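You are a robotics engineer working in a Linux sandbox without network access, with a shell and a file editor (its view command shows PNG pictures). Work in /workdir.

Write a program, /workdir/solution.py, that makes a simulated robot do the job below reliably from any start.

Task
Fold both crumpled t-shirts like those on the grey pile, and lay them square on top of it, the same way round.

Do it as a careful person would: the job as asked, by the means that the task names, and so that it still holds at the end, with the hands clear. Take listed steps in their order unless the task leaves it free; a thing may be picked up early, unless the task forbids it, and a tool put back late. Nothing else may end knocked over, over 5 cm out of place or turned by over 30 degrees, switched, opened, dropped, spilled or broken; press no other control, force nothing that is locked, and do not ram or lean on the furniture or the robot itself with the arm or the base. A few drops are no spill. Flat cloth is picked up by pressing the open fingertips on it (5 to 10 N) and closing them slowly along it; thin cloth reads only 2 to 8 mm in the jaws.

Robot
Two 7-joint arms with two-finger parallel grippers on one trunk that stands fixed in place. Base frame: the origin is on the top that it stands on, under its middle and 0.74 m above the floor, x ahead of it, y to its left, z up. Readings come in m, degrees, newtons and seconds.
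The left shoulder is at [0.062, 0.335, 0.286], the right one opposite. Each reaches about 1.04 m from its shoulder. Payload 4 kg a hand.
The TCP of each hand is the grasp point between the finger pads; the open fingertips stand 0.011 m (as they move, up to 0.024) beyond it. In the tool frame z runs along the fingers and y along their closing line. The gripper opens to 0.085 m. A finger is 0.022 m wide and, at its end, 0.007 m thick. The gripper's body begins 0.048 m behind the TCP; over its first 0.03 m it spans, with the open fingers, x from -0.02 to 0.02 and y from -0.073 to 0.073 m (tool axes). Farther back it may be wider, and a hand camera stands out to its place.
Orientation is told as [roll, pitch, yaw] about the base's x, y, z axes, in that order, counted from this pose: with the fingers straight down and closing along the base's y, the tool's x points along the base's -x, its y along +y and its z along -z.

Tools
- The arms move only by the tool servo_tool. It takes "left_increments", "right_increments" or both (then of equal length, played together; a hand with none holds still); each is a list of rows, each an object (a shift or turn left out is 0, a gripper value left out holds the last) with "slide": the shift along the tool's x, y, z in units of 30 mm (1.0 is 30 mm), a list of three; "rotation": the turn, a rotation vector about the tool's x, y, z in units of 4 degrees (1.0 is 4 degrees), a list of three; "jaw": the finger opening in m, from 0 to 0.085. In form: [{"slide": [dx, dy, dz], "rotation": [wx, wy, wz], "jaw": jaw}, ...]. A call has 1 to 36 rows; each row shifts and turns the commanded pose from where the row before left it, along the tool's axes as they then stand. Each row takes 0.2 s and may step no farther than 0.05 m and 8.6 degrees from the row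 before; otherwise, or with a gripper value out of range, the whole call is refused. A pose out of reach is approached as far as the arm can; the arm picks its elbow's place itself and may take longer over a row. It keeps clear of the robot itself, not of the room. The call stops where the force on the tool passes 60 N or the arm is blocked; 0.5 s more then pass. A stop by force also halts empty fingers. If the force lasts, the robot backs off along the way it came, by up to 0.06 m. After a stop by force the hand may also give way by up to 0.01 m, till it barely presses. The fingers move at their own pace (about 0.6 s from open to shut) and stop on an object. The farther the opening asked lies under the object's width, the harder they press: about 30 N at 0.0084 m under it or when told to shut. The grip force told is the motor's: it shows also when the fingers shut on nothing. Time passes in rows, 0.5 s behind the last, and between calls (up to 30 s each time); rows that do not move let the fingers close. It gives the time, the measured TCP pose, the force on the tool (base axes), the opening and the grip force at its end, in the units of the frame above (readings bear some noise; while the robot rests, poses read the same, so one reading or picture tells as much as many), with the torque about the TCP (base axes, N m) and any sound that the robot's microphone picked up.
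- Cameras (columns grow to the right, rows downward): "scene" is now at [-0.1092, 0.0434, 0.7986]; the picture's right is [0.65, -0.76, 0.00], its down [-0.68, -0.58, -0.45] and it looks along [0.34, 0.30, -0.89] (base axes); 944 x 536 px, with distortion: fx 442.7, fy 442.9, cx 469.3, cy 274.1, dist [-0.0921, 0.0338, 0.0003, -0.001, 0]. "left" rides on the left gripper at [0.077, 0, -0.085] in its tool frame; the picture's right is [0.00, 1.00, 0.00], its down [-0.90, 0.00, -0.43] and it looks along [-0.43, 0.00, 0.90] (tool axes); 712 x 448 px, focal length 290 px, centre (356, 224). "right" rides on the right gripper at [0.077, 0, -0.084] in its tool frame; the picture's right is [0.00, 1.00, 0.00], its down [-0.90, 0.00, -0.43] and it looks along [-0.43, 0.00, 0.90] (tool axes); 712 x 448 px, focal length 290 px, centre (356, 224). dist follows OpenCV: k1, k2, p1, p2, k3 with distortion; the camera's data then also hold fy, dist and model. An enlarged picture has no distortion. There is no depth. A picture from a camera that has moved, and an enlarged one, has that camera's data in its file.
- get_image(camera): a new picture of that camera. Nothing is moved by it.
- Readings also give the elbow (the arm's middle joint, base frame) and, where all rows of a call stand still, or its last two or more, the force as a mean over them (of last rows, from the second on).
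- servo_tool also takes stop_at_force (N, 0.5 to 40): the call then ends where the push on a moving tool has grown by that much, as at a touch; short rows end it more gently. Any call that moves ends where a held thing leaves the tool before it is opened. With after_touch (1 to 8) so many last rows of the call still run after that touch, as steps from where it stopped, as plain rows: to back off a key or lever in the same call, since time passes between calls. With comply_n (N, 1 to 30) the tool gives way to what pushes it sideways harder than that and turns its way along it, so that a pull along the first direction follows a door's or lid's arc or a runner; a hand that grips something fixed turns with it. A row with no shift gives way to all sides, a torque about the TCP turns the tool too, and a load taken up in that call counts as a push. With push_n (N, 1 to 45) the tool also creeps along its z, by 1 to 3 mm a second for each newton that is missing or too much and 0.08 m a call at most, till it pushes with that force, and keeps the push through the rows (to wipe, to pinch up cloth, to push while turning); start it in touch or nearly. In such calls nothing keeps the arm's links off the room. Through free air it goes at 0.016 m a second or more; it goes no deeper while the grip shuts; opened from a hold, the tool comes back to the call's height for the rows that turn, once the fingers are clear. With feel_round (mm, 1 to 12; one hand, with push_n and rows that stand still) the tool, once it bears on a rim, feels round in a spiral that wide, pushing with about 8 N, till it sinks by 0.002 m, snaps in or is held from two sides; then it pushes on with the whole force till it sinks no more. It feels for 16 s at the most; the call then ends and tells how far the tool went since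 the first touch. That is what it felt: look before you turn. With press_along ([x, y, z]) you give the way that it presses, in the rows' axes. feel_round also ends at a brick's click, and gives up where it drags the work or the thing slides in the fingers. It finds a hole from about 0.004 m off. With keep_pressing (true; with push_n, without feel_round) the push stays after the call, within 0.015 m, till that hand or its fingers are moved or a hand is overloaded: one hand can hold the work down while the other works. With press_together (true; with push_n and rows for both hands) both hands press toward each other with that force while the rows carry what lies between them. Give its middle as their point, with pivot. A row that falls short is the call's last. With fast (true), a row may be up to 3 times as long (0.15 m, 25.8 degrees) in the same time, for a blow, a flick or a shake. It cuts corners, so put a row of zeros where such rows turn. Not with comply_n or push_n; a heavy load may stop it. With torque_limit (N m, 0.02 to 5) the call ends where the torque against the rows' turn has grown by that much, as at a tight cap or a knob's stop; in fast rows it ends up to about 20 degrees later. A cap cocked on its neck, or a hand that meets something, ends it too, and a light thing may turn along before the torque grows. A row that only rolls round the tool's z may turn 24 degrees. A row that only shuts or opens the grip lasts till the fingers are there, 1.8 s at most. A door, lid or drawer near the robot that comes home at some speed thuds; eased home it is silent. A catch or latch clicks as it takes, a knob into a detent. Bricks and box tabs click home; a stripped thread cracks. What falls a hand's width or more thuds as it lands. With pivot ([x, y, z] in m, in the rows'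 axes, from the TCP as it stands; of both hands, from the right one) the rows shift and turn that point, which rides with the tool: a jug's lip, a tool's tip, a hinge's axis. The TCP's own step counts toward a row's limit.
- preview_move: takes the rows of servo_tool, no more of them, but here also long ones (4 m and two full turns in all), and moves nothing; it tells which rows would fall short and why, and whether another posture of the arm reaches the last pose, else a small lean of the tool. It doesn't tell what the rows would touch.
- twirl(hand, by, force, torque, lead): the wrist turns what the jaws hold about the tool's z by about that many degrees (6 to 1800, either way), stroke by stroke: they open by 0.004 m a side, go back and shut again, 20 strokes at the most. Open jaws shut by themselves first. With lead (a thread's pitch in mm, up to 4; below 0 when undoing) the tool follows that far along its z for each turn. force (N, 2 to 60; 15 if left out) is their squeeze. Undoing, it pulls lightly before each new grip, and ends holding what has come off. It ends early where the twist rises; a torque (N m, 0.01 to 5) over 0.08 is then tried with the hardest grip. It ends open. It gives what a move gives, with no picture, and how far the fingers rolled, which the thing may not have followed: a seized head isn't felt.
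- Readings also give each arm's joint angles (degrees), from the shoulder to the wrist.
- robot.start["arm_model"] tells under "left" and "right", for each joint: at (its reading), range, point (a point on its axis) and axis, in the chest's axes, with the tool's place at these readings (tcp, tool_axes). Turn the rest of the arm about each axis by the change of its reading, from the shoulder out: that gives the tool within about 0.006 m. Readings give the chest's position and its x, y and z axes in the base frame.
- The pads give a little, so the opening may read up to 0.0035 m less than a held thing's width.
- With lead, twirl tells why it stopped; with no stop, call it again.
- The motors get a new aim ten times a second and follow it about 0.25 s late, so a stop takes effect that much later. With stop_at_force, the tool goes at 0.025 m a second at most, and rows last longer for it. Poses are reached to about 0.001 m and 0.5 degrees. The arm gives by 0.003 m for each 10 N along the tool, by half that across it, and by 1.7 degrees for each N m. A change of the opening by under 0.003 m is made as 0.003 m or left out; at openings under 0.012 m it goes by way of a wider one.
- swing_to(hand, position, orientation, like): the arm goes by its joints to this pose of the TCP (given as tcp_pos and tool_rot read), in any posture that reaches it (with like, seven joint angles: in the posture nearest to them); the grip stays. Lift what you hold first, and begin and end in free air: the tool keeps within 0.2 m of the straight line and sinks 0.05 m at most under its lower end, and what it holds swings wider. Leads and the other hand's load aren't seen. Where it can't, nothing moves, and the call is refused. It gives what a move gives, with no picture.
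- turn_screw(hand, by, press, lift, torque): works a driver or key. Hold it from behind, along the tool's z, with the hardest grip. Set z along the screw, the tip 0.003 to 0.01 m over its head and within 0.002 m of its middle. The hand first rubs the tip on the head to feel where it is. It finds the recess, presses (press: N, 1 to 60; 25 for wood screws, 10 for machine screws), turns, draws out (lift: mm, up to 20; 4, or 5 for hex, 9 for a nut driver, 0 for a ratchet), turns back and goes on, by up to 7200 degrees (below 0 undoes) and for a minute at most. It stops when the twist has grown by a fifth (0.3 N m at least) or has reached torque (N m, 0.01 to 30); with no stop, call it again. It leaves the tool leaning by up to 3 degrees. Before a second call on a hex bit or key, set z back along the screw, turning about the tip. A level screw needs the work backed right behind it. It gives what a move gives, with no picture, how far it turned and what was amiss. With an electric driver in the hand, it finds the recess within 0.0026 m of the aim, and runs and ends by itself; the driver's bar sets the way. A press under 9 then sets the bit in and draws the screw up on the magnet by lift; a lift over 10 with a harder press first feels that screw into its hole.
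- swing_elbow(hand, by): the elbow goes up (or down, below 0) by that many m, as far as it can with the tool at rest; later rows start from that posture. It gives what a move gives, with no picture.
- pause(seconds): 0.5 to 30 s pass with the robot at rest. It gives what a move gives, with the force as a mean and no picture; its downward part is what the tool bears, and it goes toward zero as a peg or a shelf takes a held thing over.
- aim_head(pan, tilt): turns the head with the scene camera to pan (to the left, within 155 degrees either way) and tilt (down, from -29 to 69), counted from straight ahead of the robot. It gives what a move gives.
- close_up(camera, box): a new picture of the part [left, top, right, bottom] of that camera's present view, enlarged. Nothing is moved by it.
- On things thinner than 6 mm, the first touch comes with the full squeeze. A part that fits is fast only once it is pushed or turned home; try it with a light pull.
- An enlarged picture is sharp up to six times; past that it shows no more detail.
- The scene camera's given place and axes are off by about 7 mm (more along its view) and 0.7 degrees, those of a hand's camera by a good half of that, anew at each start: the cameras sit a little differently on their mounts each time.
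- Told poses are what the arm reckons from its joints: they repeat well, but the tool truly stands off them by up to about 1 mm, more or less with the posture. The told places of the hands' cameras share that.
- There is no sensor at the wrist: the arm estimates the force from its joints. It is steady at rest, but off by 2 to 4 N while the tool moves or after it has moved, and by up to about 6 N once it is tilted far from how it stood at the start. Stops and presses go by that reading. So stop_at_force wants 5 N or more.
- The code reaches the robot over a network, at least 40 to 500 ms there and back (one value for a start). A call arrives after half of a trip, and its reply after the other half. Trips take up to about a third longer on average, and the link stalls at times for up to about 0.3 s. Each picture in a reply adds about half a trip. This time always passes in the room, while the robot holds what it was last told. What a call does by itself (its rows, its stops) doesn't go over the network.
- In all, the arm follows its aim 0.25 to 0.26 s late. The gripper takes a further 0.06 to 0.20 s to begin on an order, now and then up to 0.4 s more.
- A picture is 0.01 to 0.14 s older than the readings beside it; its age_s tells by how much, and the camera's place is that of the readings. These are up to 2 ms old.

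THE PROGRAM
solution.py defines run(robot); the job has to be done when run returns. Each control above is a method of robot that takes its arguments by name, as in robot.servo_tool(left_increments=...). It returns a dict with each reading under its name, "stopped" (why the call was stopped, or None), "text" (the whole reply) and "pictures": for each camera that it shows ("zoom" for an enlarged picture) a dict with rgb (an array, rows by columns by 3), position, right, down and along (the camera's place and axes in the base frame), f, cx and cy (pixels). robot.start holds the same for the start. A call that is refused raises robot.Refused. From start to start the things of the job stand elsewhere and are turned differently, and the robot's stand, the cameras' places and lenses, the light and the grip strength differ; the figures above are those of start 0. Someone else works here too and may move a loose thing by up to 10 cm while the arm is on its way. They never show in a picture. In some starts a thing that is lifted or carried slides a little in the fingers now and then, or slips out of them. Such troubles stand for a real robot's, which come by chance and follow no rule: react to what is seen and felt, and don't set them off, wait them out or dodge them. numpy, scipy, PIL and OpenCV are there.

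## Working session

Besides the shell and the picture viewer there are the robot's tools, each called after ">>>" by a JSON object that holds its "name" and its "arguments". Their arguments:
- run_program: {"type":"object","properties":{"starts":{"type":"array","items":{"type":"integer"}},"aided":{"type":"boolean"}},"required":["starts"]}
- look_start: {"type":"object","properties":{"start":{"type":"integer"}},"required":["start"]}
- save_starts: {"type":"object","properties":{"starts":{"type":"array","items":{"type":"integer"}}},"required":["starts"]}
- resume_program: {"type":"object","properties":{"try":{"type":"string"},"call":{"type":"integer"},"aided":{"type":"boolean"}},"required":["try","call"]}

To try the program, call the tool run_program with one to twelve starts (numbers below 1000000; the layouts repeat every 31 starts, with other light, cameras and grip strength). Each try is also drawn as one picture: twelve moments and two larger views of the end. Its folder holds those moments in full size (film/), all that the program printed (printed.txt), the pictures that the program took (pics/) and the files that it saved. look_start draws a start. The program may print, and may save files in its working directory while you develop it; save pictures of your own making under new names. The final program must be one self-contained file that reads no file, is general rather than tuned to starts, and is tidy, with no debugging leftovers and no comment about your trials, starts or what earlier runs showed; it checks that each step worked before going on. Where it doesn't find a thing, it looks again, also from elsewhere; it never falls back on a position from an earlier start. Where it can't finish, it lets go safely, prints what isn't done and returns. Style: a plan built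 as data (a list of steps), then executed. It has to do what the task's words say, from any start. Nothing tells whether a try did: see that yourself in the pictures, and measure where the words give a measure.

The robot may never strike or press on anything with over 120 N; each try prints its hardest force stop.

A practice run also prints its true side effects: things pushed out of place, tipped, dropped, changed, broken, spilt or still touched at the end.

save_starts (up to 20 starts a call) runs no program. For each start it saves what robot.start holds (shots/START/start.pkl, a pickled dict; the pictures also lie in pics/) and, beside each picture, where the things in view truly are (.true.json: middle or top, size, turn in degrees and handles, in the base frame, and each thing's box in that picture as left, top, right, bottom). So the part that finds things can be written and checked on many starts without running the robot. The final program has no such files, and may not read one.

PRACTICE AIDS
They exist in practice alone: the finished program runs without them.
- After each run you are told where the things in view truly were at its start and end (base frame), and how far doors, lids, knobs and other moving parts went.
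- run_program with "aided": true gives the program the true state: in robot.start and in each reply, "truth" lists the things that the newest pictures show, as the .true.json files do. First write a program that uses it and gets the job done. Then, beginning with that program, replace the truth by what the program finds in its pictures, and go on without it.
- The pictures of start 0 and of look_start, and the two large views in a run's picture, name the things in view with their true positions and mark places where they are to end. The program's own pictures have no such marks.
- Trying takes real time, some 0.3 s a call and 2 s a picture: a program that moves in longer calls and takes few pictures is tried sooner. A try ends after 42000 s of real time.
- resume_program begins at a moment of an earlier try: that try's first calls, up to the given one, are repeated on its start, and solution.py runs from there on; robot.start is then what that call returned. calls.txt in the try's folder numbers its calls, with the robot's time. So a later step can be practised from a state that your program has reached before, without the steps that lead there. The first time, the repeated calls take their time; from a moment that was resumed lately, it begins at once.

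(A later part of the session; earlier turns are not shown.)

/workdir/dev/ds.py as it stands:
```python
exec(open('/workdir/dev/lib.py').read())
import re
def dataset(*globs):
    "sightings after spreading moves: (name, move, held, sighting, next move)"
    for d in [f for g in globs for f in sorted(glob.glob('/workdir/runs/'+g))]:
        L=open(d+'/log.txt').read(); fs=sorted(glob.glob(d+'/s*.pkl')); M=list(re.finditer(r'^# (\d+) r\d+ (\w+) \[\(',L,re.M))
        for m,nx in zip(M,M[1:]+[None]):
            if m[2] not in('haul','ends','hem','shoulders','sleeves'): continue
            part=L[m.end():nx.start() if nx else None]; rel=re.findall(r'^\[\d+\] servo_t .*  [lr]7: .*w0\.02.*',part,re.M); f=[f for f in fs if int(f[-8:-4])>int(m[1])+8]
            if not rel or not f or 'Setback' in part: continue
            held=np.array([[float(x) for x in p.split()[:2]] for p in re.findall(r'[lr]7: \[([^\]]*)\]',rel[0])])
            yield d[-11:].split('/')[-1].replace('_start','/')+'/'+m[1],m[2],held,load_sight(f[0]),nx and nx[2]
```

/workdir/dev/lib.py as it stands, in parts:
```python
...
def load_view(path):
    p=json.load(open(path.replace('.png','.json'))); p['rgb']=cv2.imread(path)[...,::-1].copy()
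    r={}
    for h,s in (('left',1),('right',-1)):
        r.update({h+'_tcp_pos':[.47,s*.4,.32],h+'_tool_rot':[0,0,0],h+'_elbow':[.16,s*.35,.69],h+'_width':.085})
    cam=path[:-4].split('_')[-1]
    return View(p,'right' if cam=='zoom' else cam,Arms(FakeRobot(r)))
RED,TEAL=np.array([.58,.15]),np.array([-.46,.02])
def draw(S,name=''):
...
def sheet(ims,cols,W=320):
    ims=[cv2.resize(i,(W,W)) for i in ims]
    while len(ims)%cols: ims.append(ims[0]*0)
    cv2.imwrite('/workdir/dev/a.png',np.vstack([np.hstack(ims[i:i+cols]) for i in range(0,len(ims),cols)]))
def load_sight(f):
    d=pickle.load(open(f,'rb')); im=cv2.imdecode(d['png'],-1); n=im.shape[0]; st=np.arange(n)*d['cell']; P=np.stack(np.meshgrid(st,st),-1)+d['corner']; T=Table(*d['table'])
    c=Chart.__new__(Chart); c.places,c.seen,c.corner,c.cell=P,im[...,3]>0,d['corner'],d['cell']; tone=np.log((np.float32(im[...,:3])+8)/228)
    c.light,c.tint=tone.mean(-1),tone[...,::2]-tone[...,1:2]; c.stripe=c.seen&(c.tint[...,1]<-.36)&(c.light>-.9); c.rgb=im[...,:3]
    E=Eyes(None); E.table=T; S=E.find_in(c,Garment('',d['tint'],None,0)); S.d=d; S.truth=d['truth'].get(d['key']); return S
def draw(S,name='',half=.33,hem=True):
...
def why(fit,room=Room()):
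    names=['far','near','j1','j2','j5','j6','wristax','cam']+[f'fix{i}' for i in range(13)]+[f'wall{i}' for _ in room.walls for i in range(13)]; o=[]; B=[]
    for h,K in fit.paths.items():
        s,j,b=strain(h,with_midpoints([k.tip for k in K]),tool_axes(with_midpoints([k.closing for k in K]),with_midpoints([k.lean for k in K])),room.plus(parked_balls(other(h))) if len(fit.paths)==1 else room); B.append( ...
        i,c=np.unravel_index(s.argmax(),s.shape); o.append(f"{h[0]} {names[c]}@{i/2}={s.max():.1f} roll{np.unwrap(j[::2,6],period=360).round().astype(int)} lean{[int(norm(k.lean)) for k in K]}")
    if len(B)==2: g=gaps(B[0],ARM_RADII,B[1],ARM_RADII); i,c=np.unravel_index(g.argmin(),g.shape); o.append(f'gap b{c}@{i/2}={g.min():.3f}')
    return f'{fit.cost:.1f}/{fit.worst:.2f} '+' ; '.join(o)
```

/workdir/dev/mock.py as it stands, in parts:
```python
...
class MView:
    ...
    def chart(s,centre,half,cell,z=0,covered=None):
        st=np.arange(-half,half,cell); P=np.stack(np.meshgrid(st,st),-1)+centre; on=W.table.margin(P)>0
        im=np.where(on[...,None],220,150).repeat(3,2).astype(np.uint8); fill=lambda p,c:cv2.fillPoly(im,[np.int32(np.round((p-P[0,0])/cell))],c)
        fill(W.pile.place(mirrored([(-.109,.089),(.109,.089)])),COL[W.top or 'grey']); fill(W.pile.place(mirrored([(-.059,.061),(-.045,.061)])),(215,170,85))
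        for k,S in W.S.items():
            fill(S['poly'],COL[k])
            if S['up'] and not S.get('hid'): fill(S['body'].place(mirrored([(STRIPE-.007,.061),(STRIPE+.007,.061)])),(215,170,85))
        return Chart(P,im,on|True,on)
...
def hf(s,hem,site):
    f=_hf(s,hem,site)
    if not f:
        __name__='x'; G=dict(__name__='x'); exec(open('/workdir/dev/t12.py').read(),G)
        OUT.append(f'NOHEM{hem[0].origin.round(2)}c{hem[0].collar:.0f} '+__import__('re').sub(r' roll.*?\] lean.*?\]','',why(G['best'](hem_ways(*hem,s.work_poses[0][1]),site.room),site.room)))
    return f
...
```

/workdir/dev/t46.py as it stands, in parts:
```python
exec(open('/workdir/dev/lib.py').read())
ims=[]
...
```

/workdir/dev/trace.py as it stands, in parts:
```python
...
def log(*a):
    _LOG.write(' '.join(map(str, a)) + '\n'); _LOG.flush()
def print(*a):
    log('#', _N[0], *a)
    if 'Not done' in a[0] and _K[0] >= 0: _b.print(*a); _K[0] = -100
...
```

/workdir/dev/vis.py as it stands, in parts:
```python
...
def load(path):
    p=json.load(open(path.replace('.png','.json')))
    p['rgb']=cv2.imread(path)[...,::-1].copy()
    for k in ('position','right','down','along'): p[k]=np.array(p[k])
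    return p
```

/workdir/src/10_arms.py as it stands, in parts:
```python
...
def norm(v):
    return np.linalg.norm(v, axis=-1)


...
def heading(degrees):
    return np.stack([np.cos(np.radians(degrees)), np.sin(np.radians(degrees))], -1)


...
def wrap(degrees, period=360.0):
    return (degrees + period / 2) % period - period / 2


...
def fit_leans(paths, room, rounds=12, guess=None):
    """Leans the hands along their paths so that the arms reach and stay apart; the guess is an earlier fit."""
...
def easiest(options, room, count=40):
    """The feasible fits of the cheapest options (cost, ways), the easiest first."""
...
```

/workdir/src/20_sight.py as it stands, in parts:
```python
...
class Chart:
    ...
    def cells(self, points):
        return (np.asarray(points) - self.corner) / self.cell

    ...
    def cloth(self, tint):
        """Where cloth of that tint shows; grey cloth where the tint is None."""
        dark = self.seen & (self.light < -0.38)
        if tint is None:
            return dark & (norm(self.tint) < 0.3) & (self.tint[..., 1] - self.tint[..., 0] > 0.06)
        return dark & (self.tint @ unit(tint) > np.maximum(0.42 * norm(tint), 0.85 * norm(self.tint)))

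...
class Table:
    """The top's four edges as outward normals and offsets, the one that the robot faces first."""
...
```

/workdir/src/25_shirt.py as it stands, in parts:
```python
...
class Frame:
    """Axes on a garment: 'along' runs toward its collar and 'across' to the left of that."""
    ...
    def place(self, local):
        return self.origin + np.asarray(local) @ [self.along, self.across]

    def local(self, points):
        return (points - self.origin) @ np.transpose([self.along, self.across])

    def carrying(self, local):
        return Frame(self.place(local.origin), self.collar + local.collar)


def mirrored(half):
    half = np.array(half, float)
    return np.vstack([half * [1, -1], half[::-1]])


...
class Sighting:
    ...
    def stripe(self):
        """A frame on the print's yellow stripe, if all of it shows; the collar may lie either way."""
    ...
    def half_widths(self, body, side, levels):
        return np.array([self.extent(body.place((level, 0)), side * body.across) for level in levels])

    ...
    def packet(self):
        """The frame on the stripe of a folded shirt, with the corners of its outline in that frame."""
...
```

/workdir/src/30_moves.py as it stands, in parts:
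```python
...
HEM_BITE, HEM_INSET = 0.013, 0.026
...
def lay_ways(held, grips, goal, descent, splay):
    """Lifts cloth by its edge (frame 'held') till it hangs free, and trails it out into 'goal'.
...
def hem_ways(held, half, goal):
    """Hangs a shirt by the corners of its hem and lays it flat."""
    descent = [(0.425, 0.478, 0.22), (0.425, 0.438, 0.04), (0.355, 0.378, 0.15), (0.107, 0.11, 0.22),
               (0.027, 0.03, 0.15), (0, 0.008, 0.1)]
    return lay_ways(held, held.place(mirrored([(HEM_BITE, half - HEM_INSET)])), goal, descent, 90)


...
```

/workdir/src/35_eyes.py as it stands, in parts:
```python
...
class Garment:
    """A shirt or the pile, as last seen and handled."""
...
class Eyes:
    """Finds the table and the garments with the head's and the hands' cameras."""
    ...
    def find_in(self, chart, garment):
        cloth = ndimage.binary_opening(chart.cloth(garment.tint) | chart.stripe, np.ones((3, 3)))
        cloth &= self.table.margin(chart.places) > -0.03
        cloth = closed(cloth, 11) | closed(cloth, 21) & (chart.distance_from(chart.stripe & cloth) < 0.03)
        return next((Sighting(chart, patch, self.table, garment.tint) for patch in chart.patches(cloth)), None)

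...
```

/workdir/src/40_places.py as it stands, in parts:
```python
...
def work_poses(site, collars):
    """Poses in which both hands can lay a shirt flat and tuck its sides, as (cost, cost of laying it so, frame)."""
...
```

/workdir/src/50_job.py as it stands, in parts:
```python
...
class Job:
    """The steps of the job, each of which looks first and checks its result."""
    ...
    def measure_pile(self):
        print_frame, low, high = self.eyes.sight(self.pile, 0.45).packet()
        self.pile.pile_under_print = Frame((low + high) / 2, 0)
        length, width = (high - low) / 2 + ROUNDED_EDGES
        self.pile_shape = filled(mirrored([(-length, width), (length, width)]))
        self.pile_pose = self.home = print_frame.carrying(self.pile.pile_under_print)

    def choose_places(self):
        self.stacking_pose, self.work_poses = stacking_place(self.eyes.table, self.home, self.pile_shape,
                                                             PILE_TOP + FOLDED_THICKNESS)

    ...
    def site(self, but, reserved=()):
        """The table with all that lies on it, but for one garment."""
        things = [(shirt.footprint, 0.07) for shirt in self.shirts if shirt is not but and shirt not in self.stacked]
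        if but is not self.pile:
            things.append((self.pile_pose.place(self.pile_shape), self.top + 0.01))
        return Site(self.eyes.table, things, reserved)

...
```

View /workdir/dev/a.png

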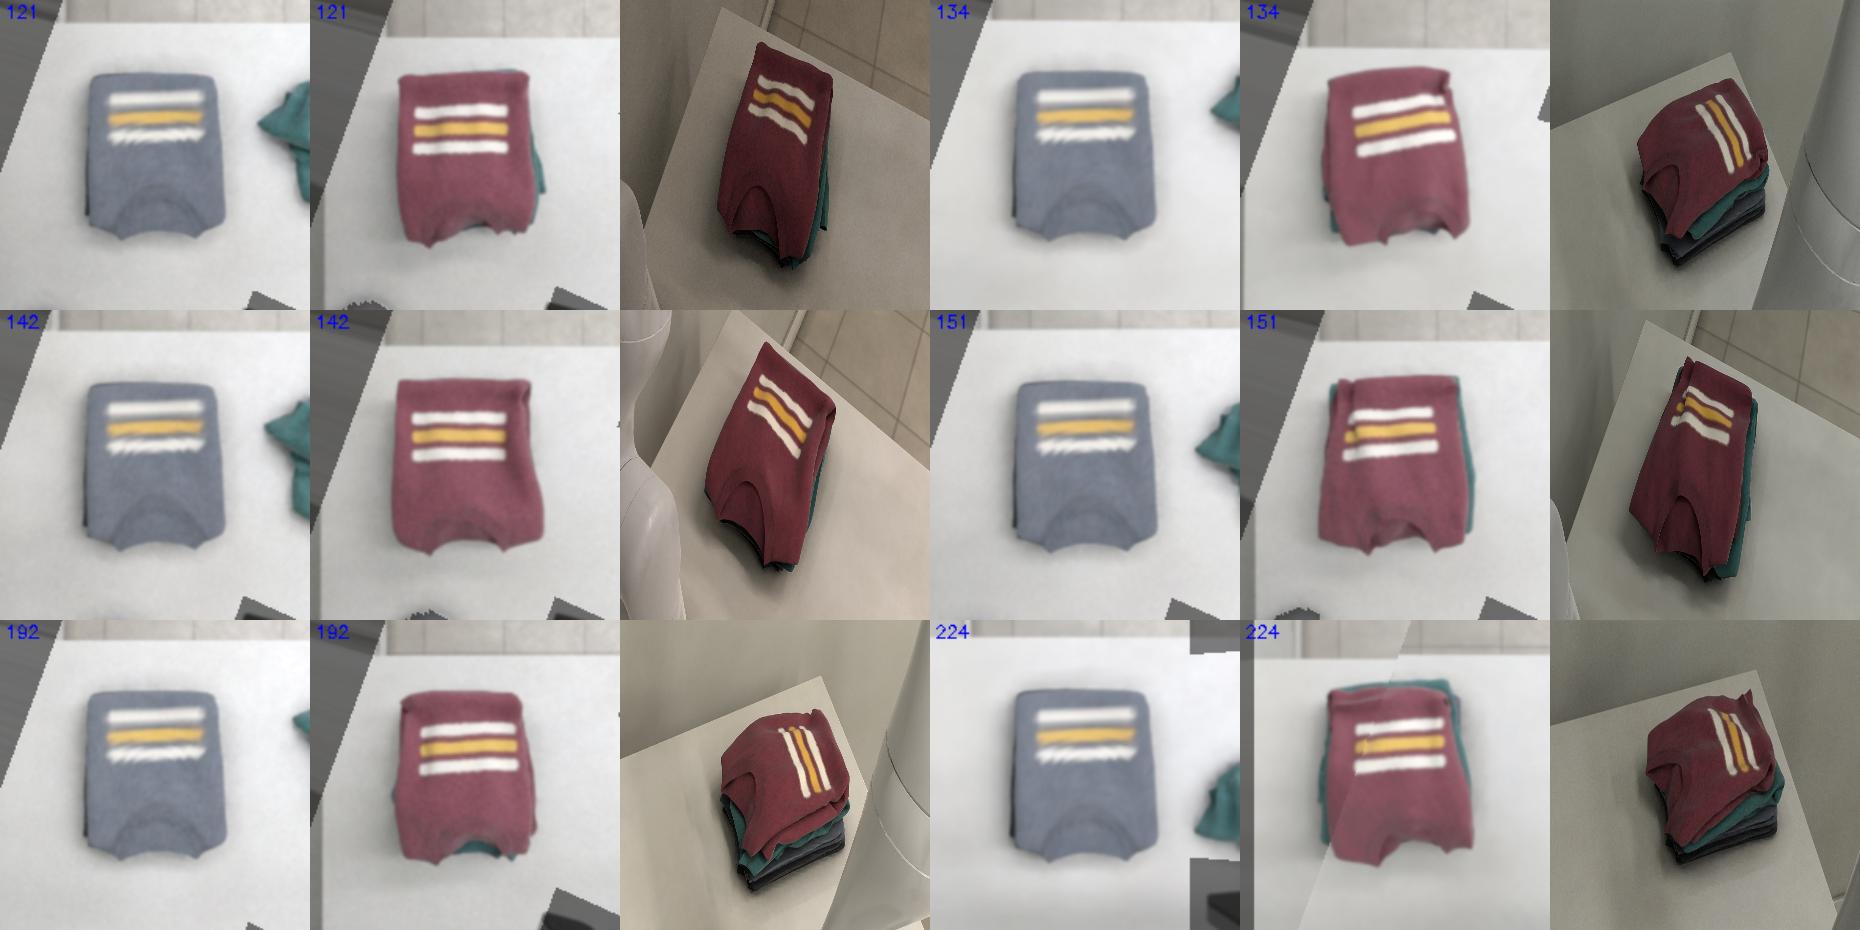

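```bash
cd /workdir && export OMP_NUM_THREADS=1; grep -n "^#" runs/046_start121/log.txt | cut -c1-260 | sed -n 8,60p; python3 dev/seq.py 8 230 046_start121:200:660
```

```text
190:# 169 r2341 tuck [('lr', 0.3, 0.1)]
220:# 193 r2485 stack [('lr', 10.5, 0.3)]
248:# 218 r2966 haul [('r', 4.9, 0.6), ('r', 4.9, 0.6)]
265:# 233 r3277 ends [('rl', 2.9, 0.3), ('rl', 3.1, 0.6)]
286:# 252 r3607 haul [('r', 4.8, 0.4), ('r', 5.1, 0.5)]
303:# 267 r3822 ends [('rl', 2.1, 0.2), ('rl', 2.1, 0.4)]
323:# 285 r4071 ends [('lr', 2.7, 0.2), ('lr', 2.9, 0.2)]
343:# 303 r4309 hem [('lr', 5.2, 0.8), ('lr', 5.5, 0.4)]
366:# 324 r4597 sleeves [('lr', 11.7, 0.6), ('lr', 13.4, 1.0)]
387:# 343 r5000 haul [('r', 4.0, 0.2), ('r', 4.0, 0.2)]
407:# 361 r5192 ends [('lr', 2.6, 0.3), ('lr', 2.7, 0.2)]
428:# 380 r5475 haul [('r', 4.1, 0.3), ('r', 4.1, 0.3)]
449:# 399 r5668 ends [('lr', 2.4, 0.2), ('lr', 2.6, 0.2)]
469:# 417 r5887 hem [('lr', 5.2, 0.3), ('lr', 5.2, 0.8)]
492:# 438 r6230 sleeves [('lr', 21.9, 0.9), ('lr', 25.9, 1.0)]
498:#    !! right hand would fall short row 11, 12, 13 (row 11: the arm would meet the robot's body; short by 0.172 m and 11.0 degrees; another posture of the arm reaches the last pose)
504:#    !! left hand would fall short row 7, 8, 9 (row 7: the arm would meet the other arm; short by 0.114 m and 9.0 degrees; another posture of the arm reaches the last pose)
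505:#    !! right hand would fall short row 9 (row 9: the arm would meet the other arm; short by 0.285 m and 15.0 degrees; another posture of the arm reaches the last pose)
506:# 448 Setback in 'spread the second shirt': the arms find no way to make the move
514:# 454 r6314 sleeves [('lr', 22.3, 0.9), ('lr', 25.5, 1.0)]
520:#    !! right hand would fall short row 11, 12, 13 (row 11: the arm would meet the robot's body; short by 0.183 m and 12.0 degrees; another posture of the arm reaches the last pose)
526:#    !! left hand would fall short row 7, 8, 9 (row 7: the arm would meet the other arm; short by 0.095 m and 8.0 degrees; another posture of the arm reaches the last pose)
527:#    !! right hand would fall short row 9 (row 9: the arm would meet the other arm; short by 0.284 m and 15.0 degrees; another posture of the arm reaches the last pose)
528:# 464 Setback in 'spread the second shirt': the arms find no way to make the move
536:# 470 r6423 sleeves [('lr', 12.9, 0.7), ('lr', 14.1, 1.0)]
557:# 489 r6870 haul [('r', 6.3, 0.8), ('r', 6.3, 0.8)]
573:# 503 r7035 ends [('rl', 2.4, 0.2), ('rl', 2.6, 0.2)]
593:# 521 r7278 ends [('lr', 3.9, 0.4), ('lr', 4.0, 0.4)]
613:# 539 r7539 hem [('lr', 5.2, 0.8), ('lr', 5.3, 0.3)]
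636:# 560 r7829 sleeves [('lr', 12.1, 0.7), ('lr', 12.7, 0.4)]
657:# 579 r8111 ends [('lr', 10.7, 0.9), ('lr', 11.2, 0.8)]
679:# 599 r8515 hem [('lr', 5.2, 0.3), ('lr', 5.3, 0.3)]
705:# 622 r8855 tuck [('lr', 3.4, 0.6)]
727:# 642 r9051 tuck [('lr', 0.3, 0.1)]
757:# 666 r9192 stack [('lr', 10.9, 0.3)]
785:# 691 r9717 end
20
```

View /workdir/dev/a.png

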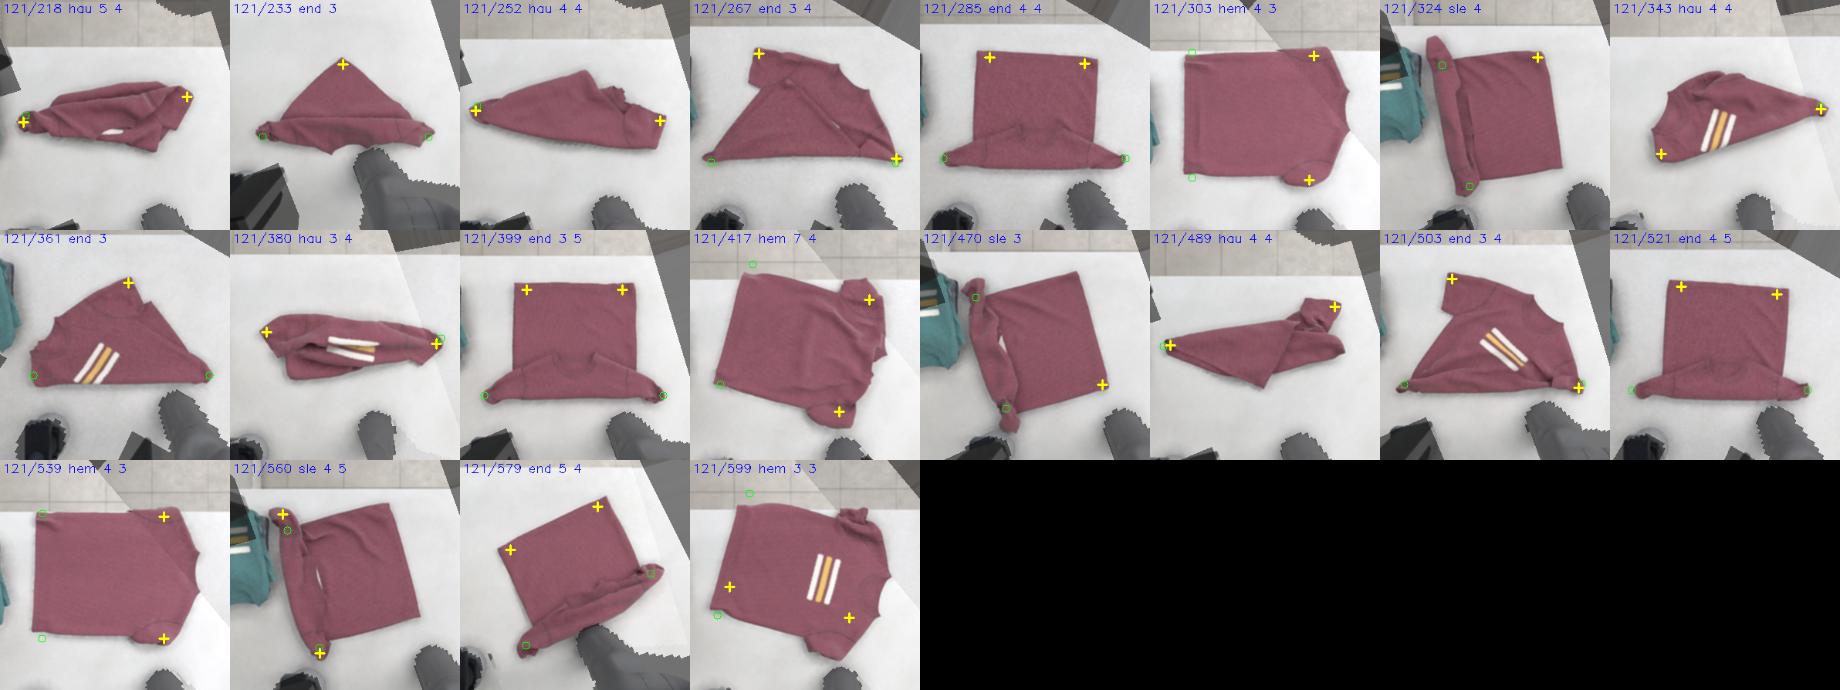

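```bash
cd /workdir && export OMP_NUM_THREADS=1; ls runs/046_start121/s*.pkl | tr '\n' ' ' | sed 's/runs.046_start121.//g'; cat > dev/t47.py <<'E'
exec(open('/workdir/dev/lib.py').read())
import re
d='/workdir/runs/046_start121'
fs=sorted(glob.glob(d+'/s*.pkl'))
S0=next(s for s in map(load_sight,fs) if s.d['key']=='fol')
job=Job.__new__(Job); job.eyes=Eyes(None); job.eyes.table=S0.table; job.eyes.sight=lambda *a:S0; job.pile=Garment('p',None,None,0); job.measure_pile(); t=time.time(); job.choose_places(); print(time.time()-t, job.stacking_pose,[(round(c,1),b.origin,b.collar) for c,b in job.work_poses])
job.shirts=[]; job.stacked=[0]
job.eyes.sight=None; pickle.dump((job.home,job.stacking_pose,job.work_poses,job.pile_shape),open('/tmp/j121.pkl','wb'))
for n,held in ((324,0),(470,0),(560,0)):
    S=load_sight(next(f for f in fs if int(f[-8:-4])>n+8)); job.eyes.table=S.table; site=job.site(None)
    L=open(d+'/log.txt').read(); part=L[L.index(f'# {n} r'):]; part=part[:part.index('  sight')]
    ln=[l for l in part.split('\n') if 'servo' in l and len(re.findall(r': \[',l))==2][-1]
    held=np.array([[float(x) for x in m.split()][:2] for m in re.findall(r': \[(.*?)\]',ln)])
    hem=S.hem(held); print(n,held.ravel(),hem)
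    if hem:
        for c,b in job.work_poses[:10]:
            for paths in hem_ways(*hem,b):
                fl=[{h:[replace(k,closing=k.closing+f) for k in K] for (h,K),f in zip(paths.items(),F)} for F in itertools.product((0,180),repeat=2)]
                print('  ',b.collar,list(paths)[0][0],re.sub(r' lean.*?\]','',why(min((fit_leans(p,site.room) for p in fl),key=lambda f:f.cost),site.room)))
E
python3 dev/t47.py
```

```text
s0013.pkl s0016.pkl s0032.pkl s0034.pkl s0037.pkl s0051.pkl s0069.pkl s0087.pkl s0105.pkl s0126.pkl s0147.pkl s0149.pkl s0169.pkl s0185.pkl s0187.pkl s0189.pkl s0191.pkl s0193.pkl s0216.pkl s0218.pkl s0233.pkl s0252.pkl s0267.pkl s0285.pkl s0303.pkl s0324.pkl s0343.pkl s0361.pkl s0380.pkl s0399.pkl s0417.pkl s0438.pkl s0454.pkl s0470.pkl s0489.pkl s0503.pkl s0521.pkl s0539.pkl s0560.pkl s0579.pkl s0599.pkl s0620.pkl s0622.pkl s0642.pkl s0658.pkl s0660.pkl s0662.pkl s0664.pkl s0666.pkl s0688.pkl s0690.pkl 30.876403331756592 Frame(origin=array([0.331, 0.176]), collar=np.float64(-178.02604469659178)) [(np.float64(0.0), array([ 0.35 , -0.001]), 270), (np.float64(1.5), array([0.345, 0.029]), 270), (np.float64(0.0), array([ 0.35 , -0.031]), 270), (np.float64(1.4), array([ 0.399, -0.008]), 255), (np.float64(1.0), array([ 0.404, -0.038]), 255), (np.float64(3.0), array([ 0.44 , -0.059]), 240), (np.float64(20.1), array([ 0.196, -0.029]), 300)]
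324 [ 0.102 -0.042  0.417  0.03 ] (Frame(origin=array([ 0.299, -0.242]), collar=np.float64(100.23108197879061)), np.float64(0.14989595818755758))
   270 r 312.5/1.27 r j6@9.5=0.9 roll[  83   86   72   50   26    0  -30  -40  -46  -51  -58  -59  -80 -136 -148 -151 -152] ; l far@10.0=0.4 roll[-170 -178 -174 -144 -110  -72  -34  -20   -4   12   27   27   30   41   49   51   51] ; gap b15@0.0=0.027
   270 l 451.1/1.40 l far@8.0=0.3 roll[  25   27   32   11  -10  -34  -86 -129 -160 -159 -157 -156 -152 -150 -153] ; r near@1.0=0.3 roll[-153 -183 -141 -102  -65  -32   18   63  105  105   94   62   54   52   52] ; gap b11@1.0=0.021
   270 r 312.2/1.27 r j6@10.0=1.0 roll[  83   86   73   51   27    1  -29  -42  -50  -57  -65  -66  -87 -141 -151 -154 -155] ; l far@10.0=0.3 roll[-170 -178 -174 -144 -109  -71  -34  -20   -4   13   28   28   33   47   53   56   54] ; gap b15@0.0=0.028
   270 l 425.8/1.38 l far@8.0=0.2 roll[  25   28   32   11  -10  -34  -86 -129 -163 -162 -161 -156 -152 -149 -152] ; r near@1.0=0.3 roll[-152 -182 -141 -102  -65  -33   16   59  100   99   87   58   51   49   49] ; gap b11@1.0=0.017
   270 r 311.0/1.27 r j6@9.0=0.8 roll[  81   83   72   50   27    0  -30  -40  -44  -47  -54  -55  -73 -133 -147 -150 -148] ; l far@10.0=0.5 roll[-170 -178 -175 -145 -110  -71  -34  -21   -5   12   26   26   30   39   45   47   45] ; gap b15@0.0=0.027
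   270 l 418.6/1.37 l far@8.0=0.3 roll[  24   26   32   11  -11  -35  -87 -129 -155 -154 -154 -157 -154 -152 -155] ; r near@1.0=0.3 roll[-151 -182 -140 -101  -64  -32   21   67  111  111  101   66   58   55   55] ; gap b11@1.0=0.017
   255 r 357.5/1.57 r j6@10.0=1.6 roll[  82   86   73   51   26   -1  -33  -48  -59  -66  -73  -74  -96 -150 -159 -161 -162] ; l far@10.0=0.3 roll[-170 -178 -175 -143 -107  -67  -29  -14    3   22   39   40   46   59   66   68   66] ; gap b15@0.0=0.027
   255 l 450.3/1.40 l far@8.0=0.3 roll[  25   27   29   11   -8  -30  -78 -119 -147 -145 -141 -137 -132 -129 -130] ; r near@1.0=0.3 roll[-153 -183 -138 -102  -68  -37    9   53   95   94   80   51   45   43   43] ; gap b11@1.0=0.021
   255 r 333.7/1.38 r j6@9.5=1.4 roll[  83   86   73   50   26   -2  -33  -48  -56  -61  -67  -68  -90 -142 -152 -155 -157] ; l far@10.0=0.4 roll[-170 -178 -174 -143 -107  -67  -29  -14    3   21   38   38   44   57   62   64   64] ; gap b15@0.0=0.028
   255 l 450.7/1.40 l far@8.0=0.3 roll[  25   27   29   11   -9  -30  -79 -119 -147 -146 -142 -137 -130 -127 -131] ; r near@1.0=0.3 roll[-153 -183 -138 -102  -68  -37   11   56   99   99   85   54   48   46   46] ; gap b11@1.0=0.022
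   240 r 449.4/2.11 r j6@10.0=2.1 roll[  83   86   73   50   24   -4  -37  -58  -74  -85  -88  -89 -119 -166 -169 -169 -169] ; l far@10.0=0.4 roll[-170 -178 -174 -142 -104  -63  -25   -8   10   34   57   60   69   73   80   83   80] ; gap b7@16.0=0.024
   240 l 441.9/1.39 l far@8.0=0.3 roll[  25   27   32   14   -5  -24  -70 -107 -130 -127 -122 -116 -108 -105 -109] ; r j2@9.0=0.5 roll[-153 -183 -142 -106  -72  -42    0   43   84   82   68   44   38   37   37] ; gap b1@8.5=0.020
   300 r 305.5/1.27 r j2@11.5=0.3 roll[  83   86   71   51   29    5  -22  -28  -30  -34  -35  -48 -111 -130 -134 -139] ; l far@9.0=0.3 roll[-170 -178 -174 -146 -115  -79  -44  -29  -12    4    4    5    8    9   10    9] ; gap b15@0.0=0.027
   300 l 1248.5/1.74 l fix3@14.0=0.5 roll[  25   27   32    9  -15  -43  -88 -128 -159 -184 -183 -184 -186 -188 -189 -196] ; r near@1.0=0.3 roll[-154 -184 -141  -98  -57  -23   20   57   91  125  125  118   91   82   79   73] ; gap b11@1.0=0.023
470 [ 0.114 -0.04   0.402  0.038] (Frame(origin=array([ 0.315, -0.252]), collar=np.float64(105.55590858708504)), np.float64(0.1544315992023934))
   270 r 493.1/1.43 r j6@9.5=0.9 roll[  89   92   79   56   31    4  -27  -39  -45  -51  -58  -60  -80 -135 -148 -151 -152] ; l far@10.0=0.4 roll[-170 -184 -179 -149 -113  -74  -35  -21   -5   13   28   28   32   45   52   54   52] ; gap b15@0.0=0.026
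   270 l 50.2/1.38 l far@8.0=0.2 roll[  20   20   27    8  -13  -35  -87 -130 -159 -159 -157 -157 -153 -150 -153] ; r cam@1.0=1.4 roll[-42   7 -92 -72 -49 -27  21  65 106 106  95  62  55  52  53] ; gap b5@8.0=0.029
   270 r 494.8/1.43 r j6@10.0=1.1 roll[  87   89   78   56   31    4  -27  -40  -50  -58  -66  -68  -89 -142 -152 -155 -155] ; l far@10.0=0.3 roll[-171 -184 -180 -149 -114  -74  -35  -20   -4   13   27   27   30   47   53   56   54] ; gap b15@0.0=0.026
   270 l 51.2/1.39 l far@8.0=0.2 roll[  20   20   27    8  -13  -35  -87 -130 -163 -163 -160 -157 -152 -149 -152] ; r cam@1.0=1.4 roll[-41   7 -92 -72 -49 -27  19  61 102 102  89  58  52  50  50] ; gap b1@8.5=0.031
   270 r 494.0/1.43 r j6@9.0=0.8 roll[  89   92   78   56   31    4  -28  -37  -42  -46  -53  -54  -73 -129 -144 -148 -150] ; l far@10.0=0.5 roll[-170 -184 -179 -149 -113  -74  -35  -21   -5   12   27   27   32   43   49   52   50] ; gap b15@0.0=0.026
   270 l 50.8/1.38 l far@8.0=0.3 roll[  20   20   27    8  -13  -35  -88 -130 -158 -157 -156 -158 -155 -152 -155] ; r cam@1.0=1.4 roll[-42   7 -92 -72 -49 -27  22  67 110 110  98  65  57  55  55] ; gap b5@8.0=0.029
   255 r 529.0/1.61 r j6@10.0=1.6 roll[  87   90   79   55   30    2  -31  -46  -57  -66  -76  -78 -106 -153 -157 -160 -162] ; l far@10.0=0.4 roll[-172 -185 -179 -148 -111  -70  -31  -15    3   21   39   40   47   58   62   65   67] ; gap b15@0.0=0.025
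   255 l 50.8/1.39 l far@8.0=0.3 roll[  20   20   27    9  -10  -30  -79 -119 -146 -144 -139 -137 -133 -130 -131] ; r cam@1.0=1.4 roll[-41   7 -92 -74 -53 -31  12  54  95  95  81  51  45  43  44] ; gap b1@8.5=0.026
   255 r 505.5/1.43 r j6@9.5=1.4 roll[  87   89   79   55   30    2  -31  -46  -55  -60  -67  -69  -92 -145 -152 -155 -158] ; l far@10.0=0.5 roll[-171 -184 -180 -148 -111  -70  -30  -15    2   21   38   38   45   59   65   67   67] ; gap b15@0.0=0.025
   255 l 51.0/1.39 l far@8.0=0.3 roll[  20   20   27    9  -10  -30  -80 -120 -146 -145 -141 -137 -130 -127 -131] ; r cam@1.0=1.4 roll[-41   7 -92 -73 -52 -31  14  58 100 100  86  55  48  46  47] ; gap b1@8.5=0.027
   240 r 645.7/2.15 r j6@10.0=2.1 roll[  89   92   79   55   29   -1  -35  -56  -73  -84  -88  -88 -113 -158 -165 -167 -170] ; l far@10.0=0.4 roll[-170 -184 -179 -147 -108  -66  -26   -9   10   34   56   59   70   74   81   84   81] ; gap b15@0.0=0.026
   240 l 53.0/1.39 l far@8.0=0.3 roll[  20   20   27   11   -7  -25  -70 -107 -130 -127 -121 -116 -108 -104 -109] ; r cam@1.0=1.4 roll[-42   7 -92 -75 -56 -36   5  46  85  83  69  44  39  37  38] ; gap b1@8.5=0.018
   300 r 484.5/1.43 r j2@11.5=0.3 roll[  89   92   78   57   34    9  -20  -26  -29  -33  -34  -48 -111 -130 -133 -139] ; l far@9.0=0.3 roll[-170 -184 -179 -151 -118  -82  -44  -30  -13    4    4    5    7    8    9    9] ; gap b15@0.0=0.026
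   300 l 793.7/1.70 l fix3@14.0=0.5 roll[  20   20   27    6  -18  -44  -89 -129 -159 -183 -183 -182 -185 -187 -188 -195] ; r cam@1.0=1.4 roll[-41   7 -91 -67 -42 -18  22  58  92 125 126 119  92  83  80  73] ; gap b1@11.5=0.030
560 [ 0.106 -0.046  0.411  0.036] (Frame(origin=array([ 0.332, -0.253]), collar=np.float64(105.7425524559748)), np.float64(0.15120618862547006))
   270 r 446.4/1.39 r j6@9.5=0.9 roll[  93   97   80   56   32    4  -28  -39  -45  -51  -58  -59  -79 -135 -148 -151 -152] ; l far@10.0=0.4 roll[-178 -183 -178 -148 -113  -74  -35  -21   -5   12   27   27   32   45   51   54   52] ; gap b13@0.5=0.031
   270 l 18.0/1.08 l far@8.0=0.2 roll[  20   20   28    8  -13  -35  -87 -130 -159 -159 -157 -156 -152 -150 -153] ; r cam@1.0=1.1 roll[-45   4 -93 -73 -50 -27  21  64 106 106  95  62  55  52  53] ; gap b5@8.0=0.029
   270 r 447.3/1.39 r j6@10.0=1.0 roll[  93   97   80   57   32    4  -27  -40  -48  -56  -64  -65  -86 -141 -152 -154 -155] ; l far@10.0=0.3 roll[-178 -183 -179 -148 -113  -74  -35  -20   -4   13   29   29   34   47   54   56   54] ; gap b13@0.5=0.031
   270 l 17.5/1.08 l far@8.0=0.2 roll[  20   20   27    8  -13  -36  -87 -130 -163 -163 -160 -156 -151 -148 -152] ; r cam@1.0=1.1 roll[-45   4 -94 -73 -50 -28  19  61 102 102  90  58  52  49  50] ; gap b1@8.5=0.031
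   270 r 446.6/1.39 r j6@9.0=0.8 roll[  93   97   80   56   31    4  -28  -38  -43  -46  -53  -55  -73 -132 -146 -149 -148] ; l far@10.0=0.5 roll[-178 -183 -179 -148 -113  -74  -35  -22   -6   11   26   26   31   40   46   49   47] ; gap b13@0.5=0.031
   270 l 18.0/1.07 l far@8.0=0.2 roll[  20   20   28    8  -13  -35  -88 -130 -158 -157 -156 -158 -154 -152 -155] ; r cam@1.0=1.1 roll[-46   4 -93 -73 -50 -27  22  67 110 110  99  65  57  55  55] ; gap b5@8.0=0.029
   255 r 478.4/1.58 r j6@10.0=1.6 roll[  93   97   80   56   30    1  -32  -49  -60  -68  -77  -78 -100 -149 -158 -160 -160] ; l far@10.0=0.3 roll[-178 -183 -179 -147 -111  -70  -31  -15    2   20   39   40   47   58   62   63   67] ; gap b13@0.5=0.031
   255 l 16.7/1.07 l far@8.0=0.3 roll[  20   20   28    9  -10  -31  -79 -119 -146 -144 -140 -137 -132 -129 -130] ; r cam@1.0=1.1 roll[-46   4 -94 -75 -53 -32  12  54  95  95  81  51  45  43  44] ; gap b1@8.5=0.026
   255 r 458.1/1.39 r j6@9.5=1.4 roll[  93   97   80   56   30    2  -32  -46  -55  -60  -67  -68  -90 -144 -153 -156 -158] ; l far@10.0=0.4 roll[-178 -183 -178 -147 -110  -70  -31  -15    2   21   37   38   45   57   65   68   66] ; gap b7@13.0=0.021
   255 l 17.0/1.07 l far@8.0=0.3 roll[  20   20   28    9  -10  -31  -80 -120 -147 -145 -141 -137 -130 -127 -131] ; r cam@1.0=1.1 roll[-46   4 -94 -75 -53 -32  13  57 100 100  86  55  48  46  47] ; gap b1@8.5=0.027
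   240 r 577.4/2.12 r j6@10.0=2.1 roll[  94   97   80   55   29   -1  -36  -58  -76  -88  -93  -94 -131 -162 -165 -167 -169] ; l far@10.0=0.4 roll[-178 -183 -179 -146 -108  -66  -26   -9    9   33   58   62   68   72   78   80   81] ; gap b5@11.5=0.022
   240 l 19.8/1.08 l far@8.0=0.3 roll[  20   20   28   10   -7  -26  -71 -107 -130 -127 -122 -116 -108 -104 -109] ; r cam@1.0=1.1 roll[-45   4 -94 -76 -57 -36   4  45  84  83  68  44  38  37  37] ; gap b1@8.5=0.019
   300 r 439.2/1.39 r j2@11.5=0.3 roll[  93   96   79   57   34    9  -20  -27  -29  -33  -35  -48 -111 -130 -133 -139] ; l far@9.0=0.3 roll[-178 -183 -179 -151 -118  -82  -45  -30  -13    4    4    5    8    9   10    9] ; gap b13@0.5=0.031
   300 l 809.5/1.72 l fix3@14.0=0.5 roll[  20   20   28    5  -18  -44  -89 -128 -159 -183 -183 -184 -185 -187 -189 -195] ; r cam@1.0=1.1 roll[-45   4 -93 -68 -43 -18  22  58  91 125 126 118  91  82  79  73] ; gap b6@9.0=0.030
```

```bash
cd /workdir && ls runs/046_start142 | grep -v '^s0' | tr '\n' ' '; ls runs/046_start142/pics | tail -12 | tr '\n' ' '; ls runs/046_start142/film; cat runs/046_start142/pics/$(ls runs/046_start142/pics | grep json | tail -4 | head -1) | tr -d ' \n'; echo; tail -8 runs/046_start142/calls.txt | cut -c1-200; cat dev/seq.py | head -30
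```

```text
calls.txt end.jpg end.pk film film.png log.txt pics printed.txt solution.py 363_left.json 363_left.png 364_right.json 364_right.png 383_right.json 383_right.png 385_right.json 385_right.png 388_scene.json 388_scene.png 389_zoom.json 389_zoom.png 00_0s.png
01_24s.png
02_61s.png
03_121s.png
04_207s.png
05_261s.png
06_368s.png
07_457s.png
08_650s.png
09_856s.png
10_953s.png
11_1046s.png
{"position":[0.3305,0.276,0.4498],"right":[0.9393,-0.3432,0.0],"down":[-0.3315,-0.9072,0.259],"along":[-0.089,-0.2433,-0.9659],"f":290.2,"cx":356.0,"cy":224.0,"age_s":0.042}
339 1037.6 s swing_to
340 1037.8 s get_image
341 1039.1 s swing_to
342 1039.4 s get_image
343 1043.4 s swing_to
344 1045.0 s aim_head
345 1045.3 s get_image
346 1045.6 s close_up
exec(open('/workdir/dev/ds.py').read())
# seq.py cols w glob from to : sightings after spreading moves with held (green) and next grips (magenta)
cols,W=int(sys.argv[1]),int(sys.argv[2]); ims=[]
for spec in sys.argv[3:]:
    g,*r=spec.split(':'); lo,hi=map(int,r) if r else (0,9999)
    for name,mv,held,S,nx in dataset(g):
        n=int(name.split('/')[-1])
        if not lo<=n<=hi: continue
        d=glob.glob('/workdir/runs/'+g.split('_')[0].rstrip('*')+'_start'+name.split('/')[-2])[0]; L=open(d+'/log.txt').read()
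        part=L[re.search(r'^# %d r\d+ '%n,L,re.M).end():]; m=re.search(r'^# \d+ r\d+ \w+ \[\(',part,re.M)
        c=S.chart; P=lambda p:tuple(np.round(c.cells(p)).astype(int).tolist()); c.rgb=np.ascontiguousarray(c.rgb); ws=''
        for h in held: cv2.circle(c.rgb,P(h),5,(0,255,0),1)
        if m and (pl:=re.search(r'^\[\d+\] servo_t .*  [lr]14: .*',part[m.end():],re.M)):
            for p,w in re.findall(r'[lr]14: \[([^\]]*)\] F\[[^\]]*\] w(\S+)',pl[0]):
                cv2.drawMarker(c.rgb,P([float(x) for x in p.split()[:2]]),(255,255,0),0,12,2); ws+=' %.0f'%(float(w)*1000)
        ims.append(draw(S,name.split('/',1)[1]+' '+mv[:3]+ws,.3))
print(len(ims)); sheet(ims,cols,W)
```

```bash
cd /workdir && export OMP_NUM_THREADS=1; cat > dev/ev.py <<'E'
exec(open('/workdir/dev/lib.py').read())
# measures of each packet against the pile, from the pictures alone
ims=[]; I=lambda v:' '.join('%3d'%round(x*1000) for x in v)
BIG=Table(heading(np.arange(4)*90.),np.full(4,9.))
def look(f,T,tint,z):
    v=load_view(f); c=v.chart(T,.25,.002,z); E=Eyes(None); E.table=BIG
    near=norm(c.places-T)<.2; c.seen&=near|(c.light>-.38); c.stripe&=near
    S=E.find_in(c,Garment('',tint,None,0))
    if S:
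        c.rgb=np.uint8(np.clip(np.exp(c.light[...,None]+np.dstack([c.tint[...,0],0*c.light,c.tint[...,1]])-c.tint.sum(-1,keepdims=True)/3)*228-8,0,255)); S.truth=None; c.seen[:]=True
    return S
for d in [f for g in sys.argv[1:] for f in sorted(glob.glob('/workdir/runs/'+g))]:
    n=d.split('start')[1]; P=None; under={}; order=[]; last=None; home=None
    for j in sorted(glob.glob(d+'/pics/*_[lr]*.json'),key=lambda s:int(s.split('/')[-1].split('_')[0])):
        if 'true' in j: continue
        p=json.load(open(j)); g=np.array(p['along'])*.9659-np.array(p['down'])*.2588; dist=-p['position'][2]/g[2]
        if abs(dist-.45)>.003: continue
        T=(p['position']+dist*g)[:2]; f=j[:-4]+'png'; c=load_view(f).chart(T,.25,.004,.06); m=norm(c.places-T)<.06
        k=int(np.argmax([(c.cloth(t)&m).sum() for t in(None,TEAL,RED)])); tint=(None,TEAL,RED)[k]
        if k and k not in order: order.append(k)
        z=.04 if k==0 else .055+.025*order.index(k); S=look(f,T,tint,z)
        if S is None or S.stripe() is None: print('  ',n,j[-16:],'no print',k); continue
        F,lo,hi=S.packet()
        if k==0 and 0 not in under: under[0]=Frame((lo+hi)/2,0)
        elif k and (k!=last) and (last==0 or order.index(k)>order.index(last)):
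            o=P.local(S.outline); half=np.array([.1145,.0945]); under[k]=Frame(F.local(P.origin),P.collar-F.collar)
            sd=np.array([S.half_widths(P,s,np.arange(-.09,.075,.01)) for s in(-1,1)]); rect=sorted(cv2.minAreaRect(np.float32(o*1000))[1])
            print(f"{n:>4} {'.tr'[k]} size {rect[0]:.0f}x{rect[1]:.0f} edges fold,collar {I([-o[:,0].min()-half[0],o[:,0].max()-half[0]])} sides {I([-o[:,1].min()-half[1],o[:,1].max()-half[1]])} out {I(sd.max(1)-np.median(sd,1))} print {I(P.local(F.origin)[1:])} turn {wrap(F.collar-P.collar):.0f}")
            Q=np.int32(S.chart.cells(P.place(mirrored([(-half[0],half[1]),half])))); S.chart.rgb=np.ascontiguousarray(S.chart.rgb); cv2.polylines(S.chart.rgb,[Q],True,(0,0,255),1)
            ims.append(draw(S,n,.17,False))
        P=F.carrying(under[k]); last=k; home=home or P; final=S
    if P: print('     pile moved',I(P.origin-home.origin),'turned %.0f'%wrap(P.collar-home.collar)); ims.append(draw(final,n+' end',.17,False))
sheet(ims,9,205)
E
python3 dev/ev.py '046*'
```

```text
   121 s/000_right.json no print 0
 121 t size 191x226 edges fold,collar  -1   3 sides  -9  12 out   2  14 print   4 turn 7
 121 r size 173x217 edges fold,collar  -6  -5 sides  -7  -8 out   3   3 print  -4 turn 0
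     pile moved  -1   0 turned -1
   134 cs/231_left.json no print 0
   134 cs/244_left.json no print 0
 134 t size 194x228 edges fold,collar   4  -5 sides   8  -2 out   7   4 print  -1 turn 7
 134 r size 181x217 edges fold,collar   9 -19 sides   2 -10 out   5   3 print   9 turn 7
   134 cs/556_left.json no print 0
   134 cs/562_left.json no print 0
     pile moved  11 -10 turned 2
 142 t size 190x230 edges fold,collar  -1   0 sides   1   2 out   5   3 print   0 turn -3
 142 r size 190x220 edges fold,collar  -4  -6 sides  -1   3 out   6  12 print  -5 turn -2
     pile moved  -1   0 turned 0
 151 t size 197x228 edges fold,collar  -1   0 sides   1   7 out   4   6 print  -1 turn -1
 151 r size 190x222 edges fold,collar  -3  -3 sides  12 -11 out  11   4 print -12 turn 3
     pile moved   0  -2 turned 1
 192 t size 182x228 edges fold,collar  -2   3 sides  -2  -4 out  10   6 print  10 turn 3
 192 r size 176x217 edges fold,collar   2 -12 sides -14   2 out   1   7 print  12 turn 5
     pile moved  -2  10 turned -4
   224 cs/246_left.json no print 0
   224 cs/258_left.json no print 0
 224 t size 202x230 edges fold,collar   3  -1 sides  -2  15 out   3   8 print  11 turn 5
 224 r size 187x221 edges fold,collar   4  -7 sides -19  21 out   5  10 print  25 turn 6
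   224 cs/545_left.json no print 0
   224 cs/554_left.json no print 0
     pile moved   8   6 turned -4
```

```bash
cd /workdir && export OMP_NUM_THREADS=1; cat > dev/t48.py <<'E'
exec(open('/workdir/dev/lib.py').read())
import re
d='/workdir/runs/046_start121'
job=Job.__new__(Job); job.eyes=Eyes(None); job.home,job.stacking_pose,job.work_poses,job.pile_shape=pickle.load(open('/tmp/j121.pkl','rb')); job.pile_pose=job.home
job.shirts=[]; job.stacked=[0]; job.pile=1; job.eyes.table=load_sight(d+'/s0343.pkl').table; site=job.site(None)
for o,c,h in (((.299,-.242),100.2,.15),((.315,-.252),105.5,.154),((.332,-.253),105.7,.151)):
    H=Frame(np.array(o),c)
    for sp in (60,70,110,120):
        descent = [(0.425, 0.478, 0.22), (0.425, 0.438, 0.04), (0.355, 0.378, 0.15), (0.107, 0.11, 0.22),(0.027, 0.03, 0.15), (0, 0.008, 0.1)]
        f=easiest([(cost,lay_ways(H,H.place(mirrored([(HEM_BITE,h-HEM_INSET)])),b,descent,sp)) for cost,b in job.work_poses],site.room)
        print(o,sp,[(round(x.cost,1),round(x.worst,2)) for x in f[:3]])
E
python3 dev/t48.py
```

```text
(0.299, -0.242) 60 [(np.float64(30.0), np.float64(0.95))]
(0.299, -0.242) 70 []
(0.299, -0.242) 110 [(np.float64(14.1), np.float64(0.86)), (np.float64(14.2), np.float64(0.78)), (np.float64(26.8), np.float64(0.61))]
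(0.299, -0.242) 120 [(np.float64(13.6), np.float64(0.86)), (np.float64(13.9), np.float64(0.78)), (np.float64(26.3), np.float64(0.33))]
(0.315, -0.252) 60 [(np.float64(6.3), np.float64(0.77)), (np.float64(7.0), np.float64(0.77)), (np.float64(7.3), np.float64(0.77))]
(0.315, -0.252) 70 [(np.float64(7.4), np.float64(0.95)), (np.float64(8.0), np.float64(0.95)), (np.float64(8.5), np.float64(0.95))]
(0.315, -0.252) 110 [(np.float64(15.1), np.float64(0.8)), (np.float64(15.1), np.float64(0.89)), (np.float64(27.4), np.float64(0.75))]
(0.315, -0.252) 120 [(np.float64(14.4), np.float64(0.89)), (np.float64(14.5), np.float64(0.8)), (np.float64(26.8), np.float64(0.49))]
(0.332, -0.253) 60 [(np.float64(5.4), np.float64(0.48)), (np.float64(6.1), np.float64(0.48)), (np.float64(6.3), np.float64(0.48))]
(0.332, -0.253) 70 [(np.float64(6.3), np.float64(0.65)), (np.float64(6.9), np.float64(0.63)), (np.float64(7.3), np.float64(0.65))]
(0.332, -0.253) 110 [(np.float64(14.6), np.float64(0.86)), (np.float64(14.6), np.float64(0.78)), (np.float64(27.2), np.float64(0.73))]
(0.332, -0.253) 120 [(np.float64(13.9), np.float64(0.86)), (np.float64(14.0), np.float64(0.78)), (np.float64(26.6), np.float64(0.45))]
```

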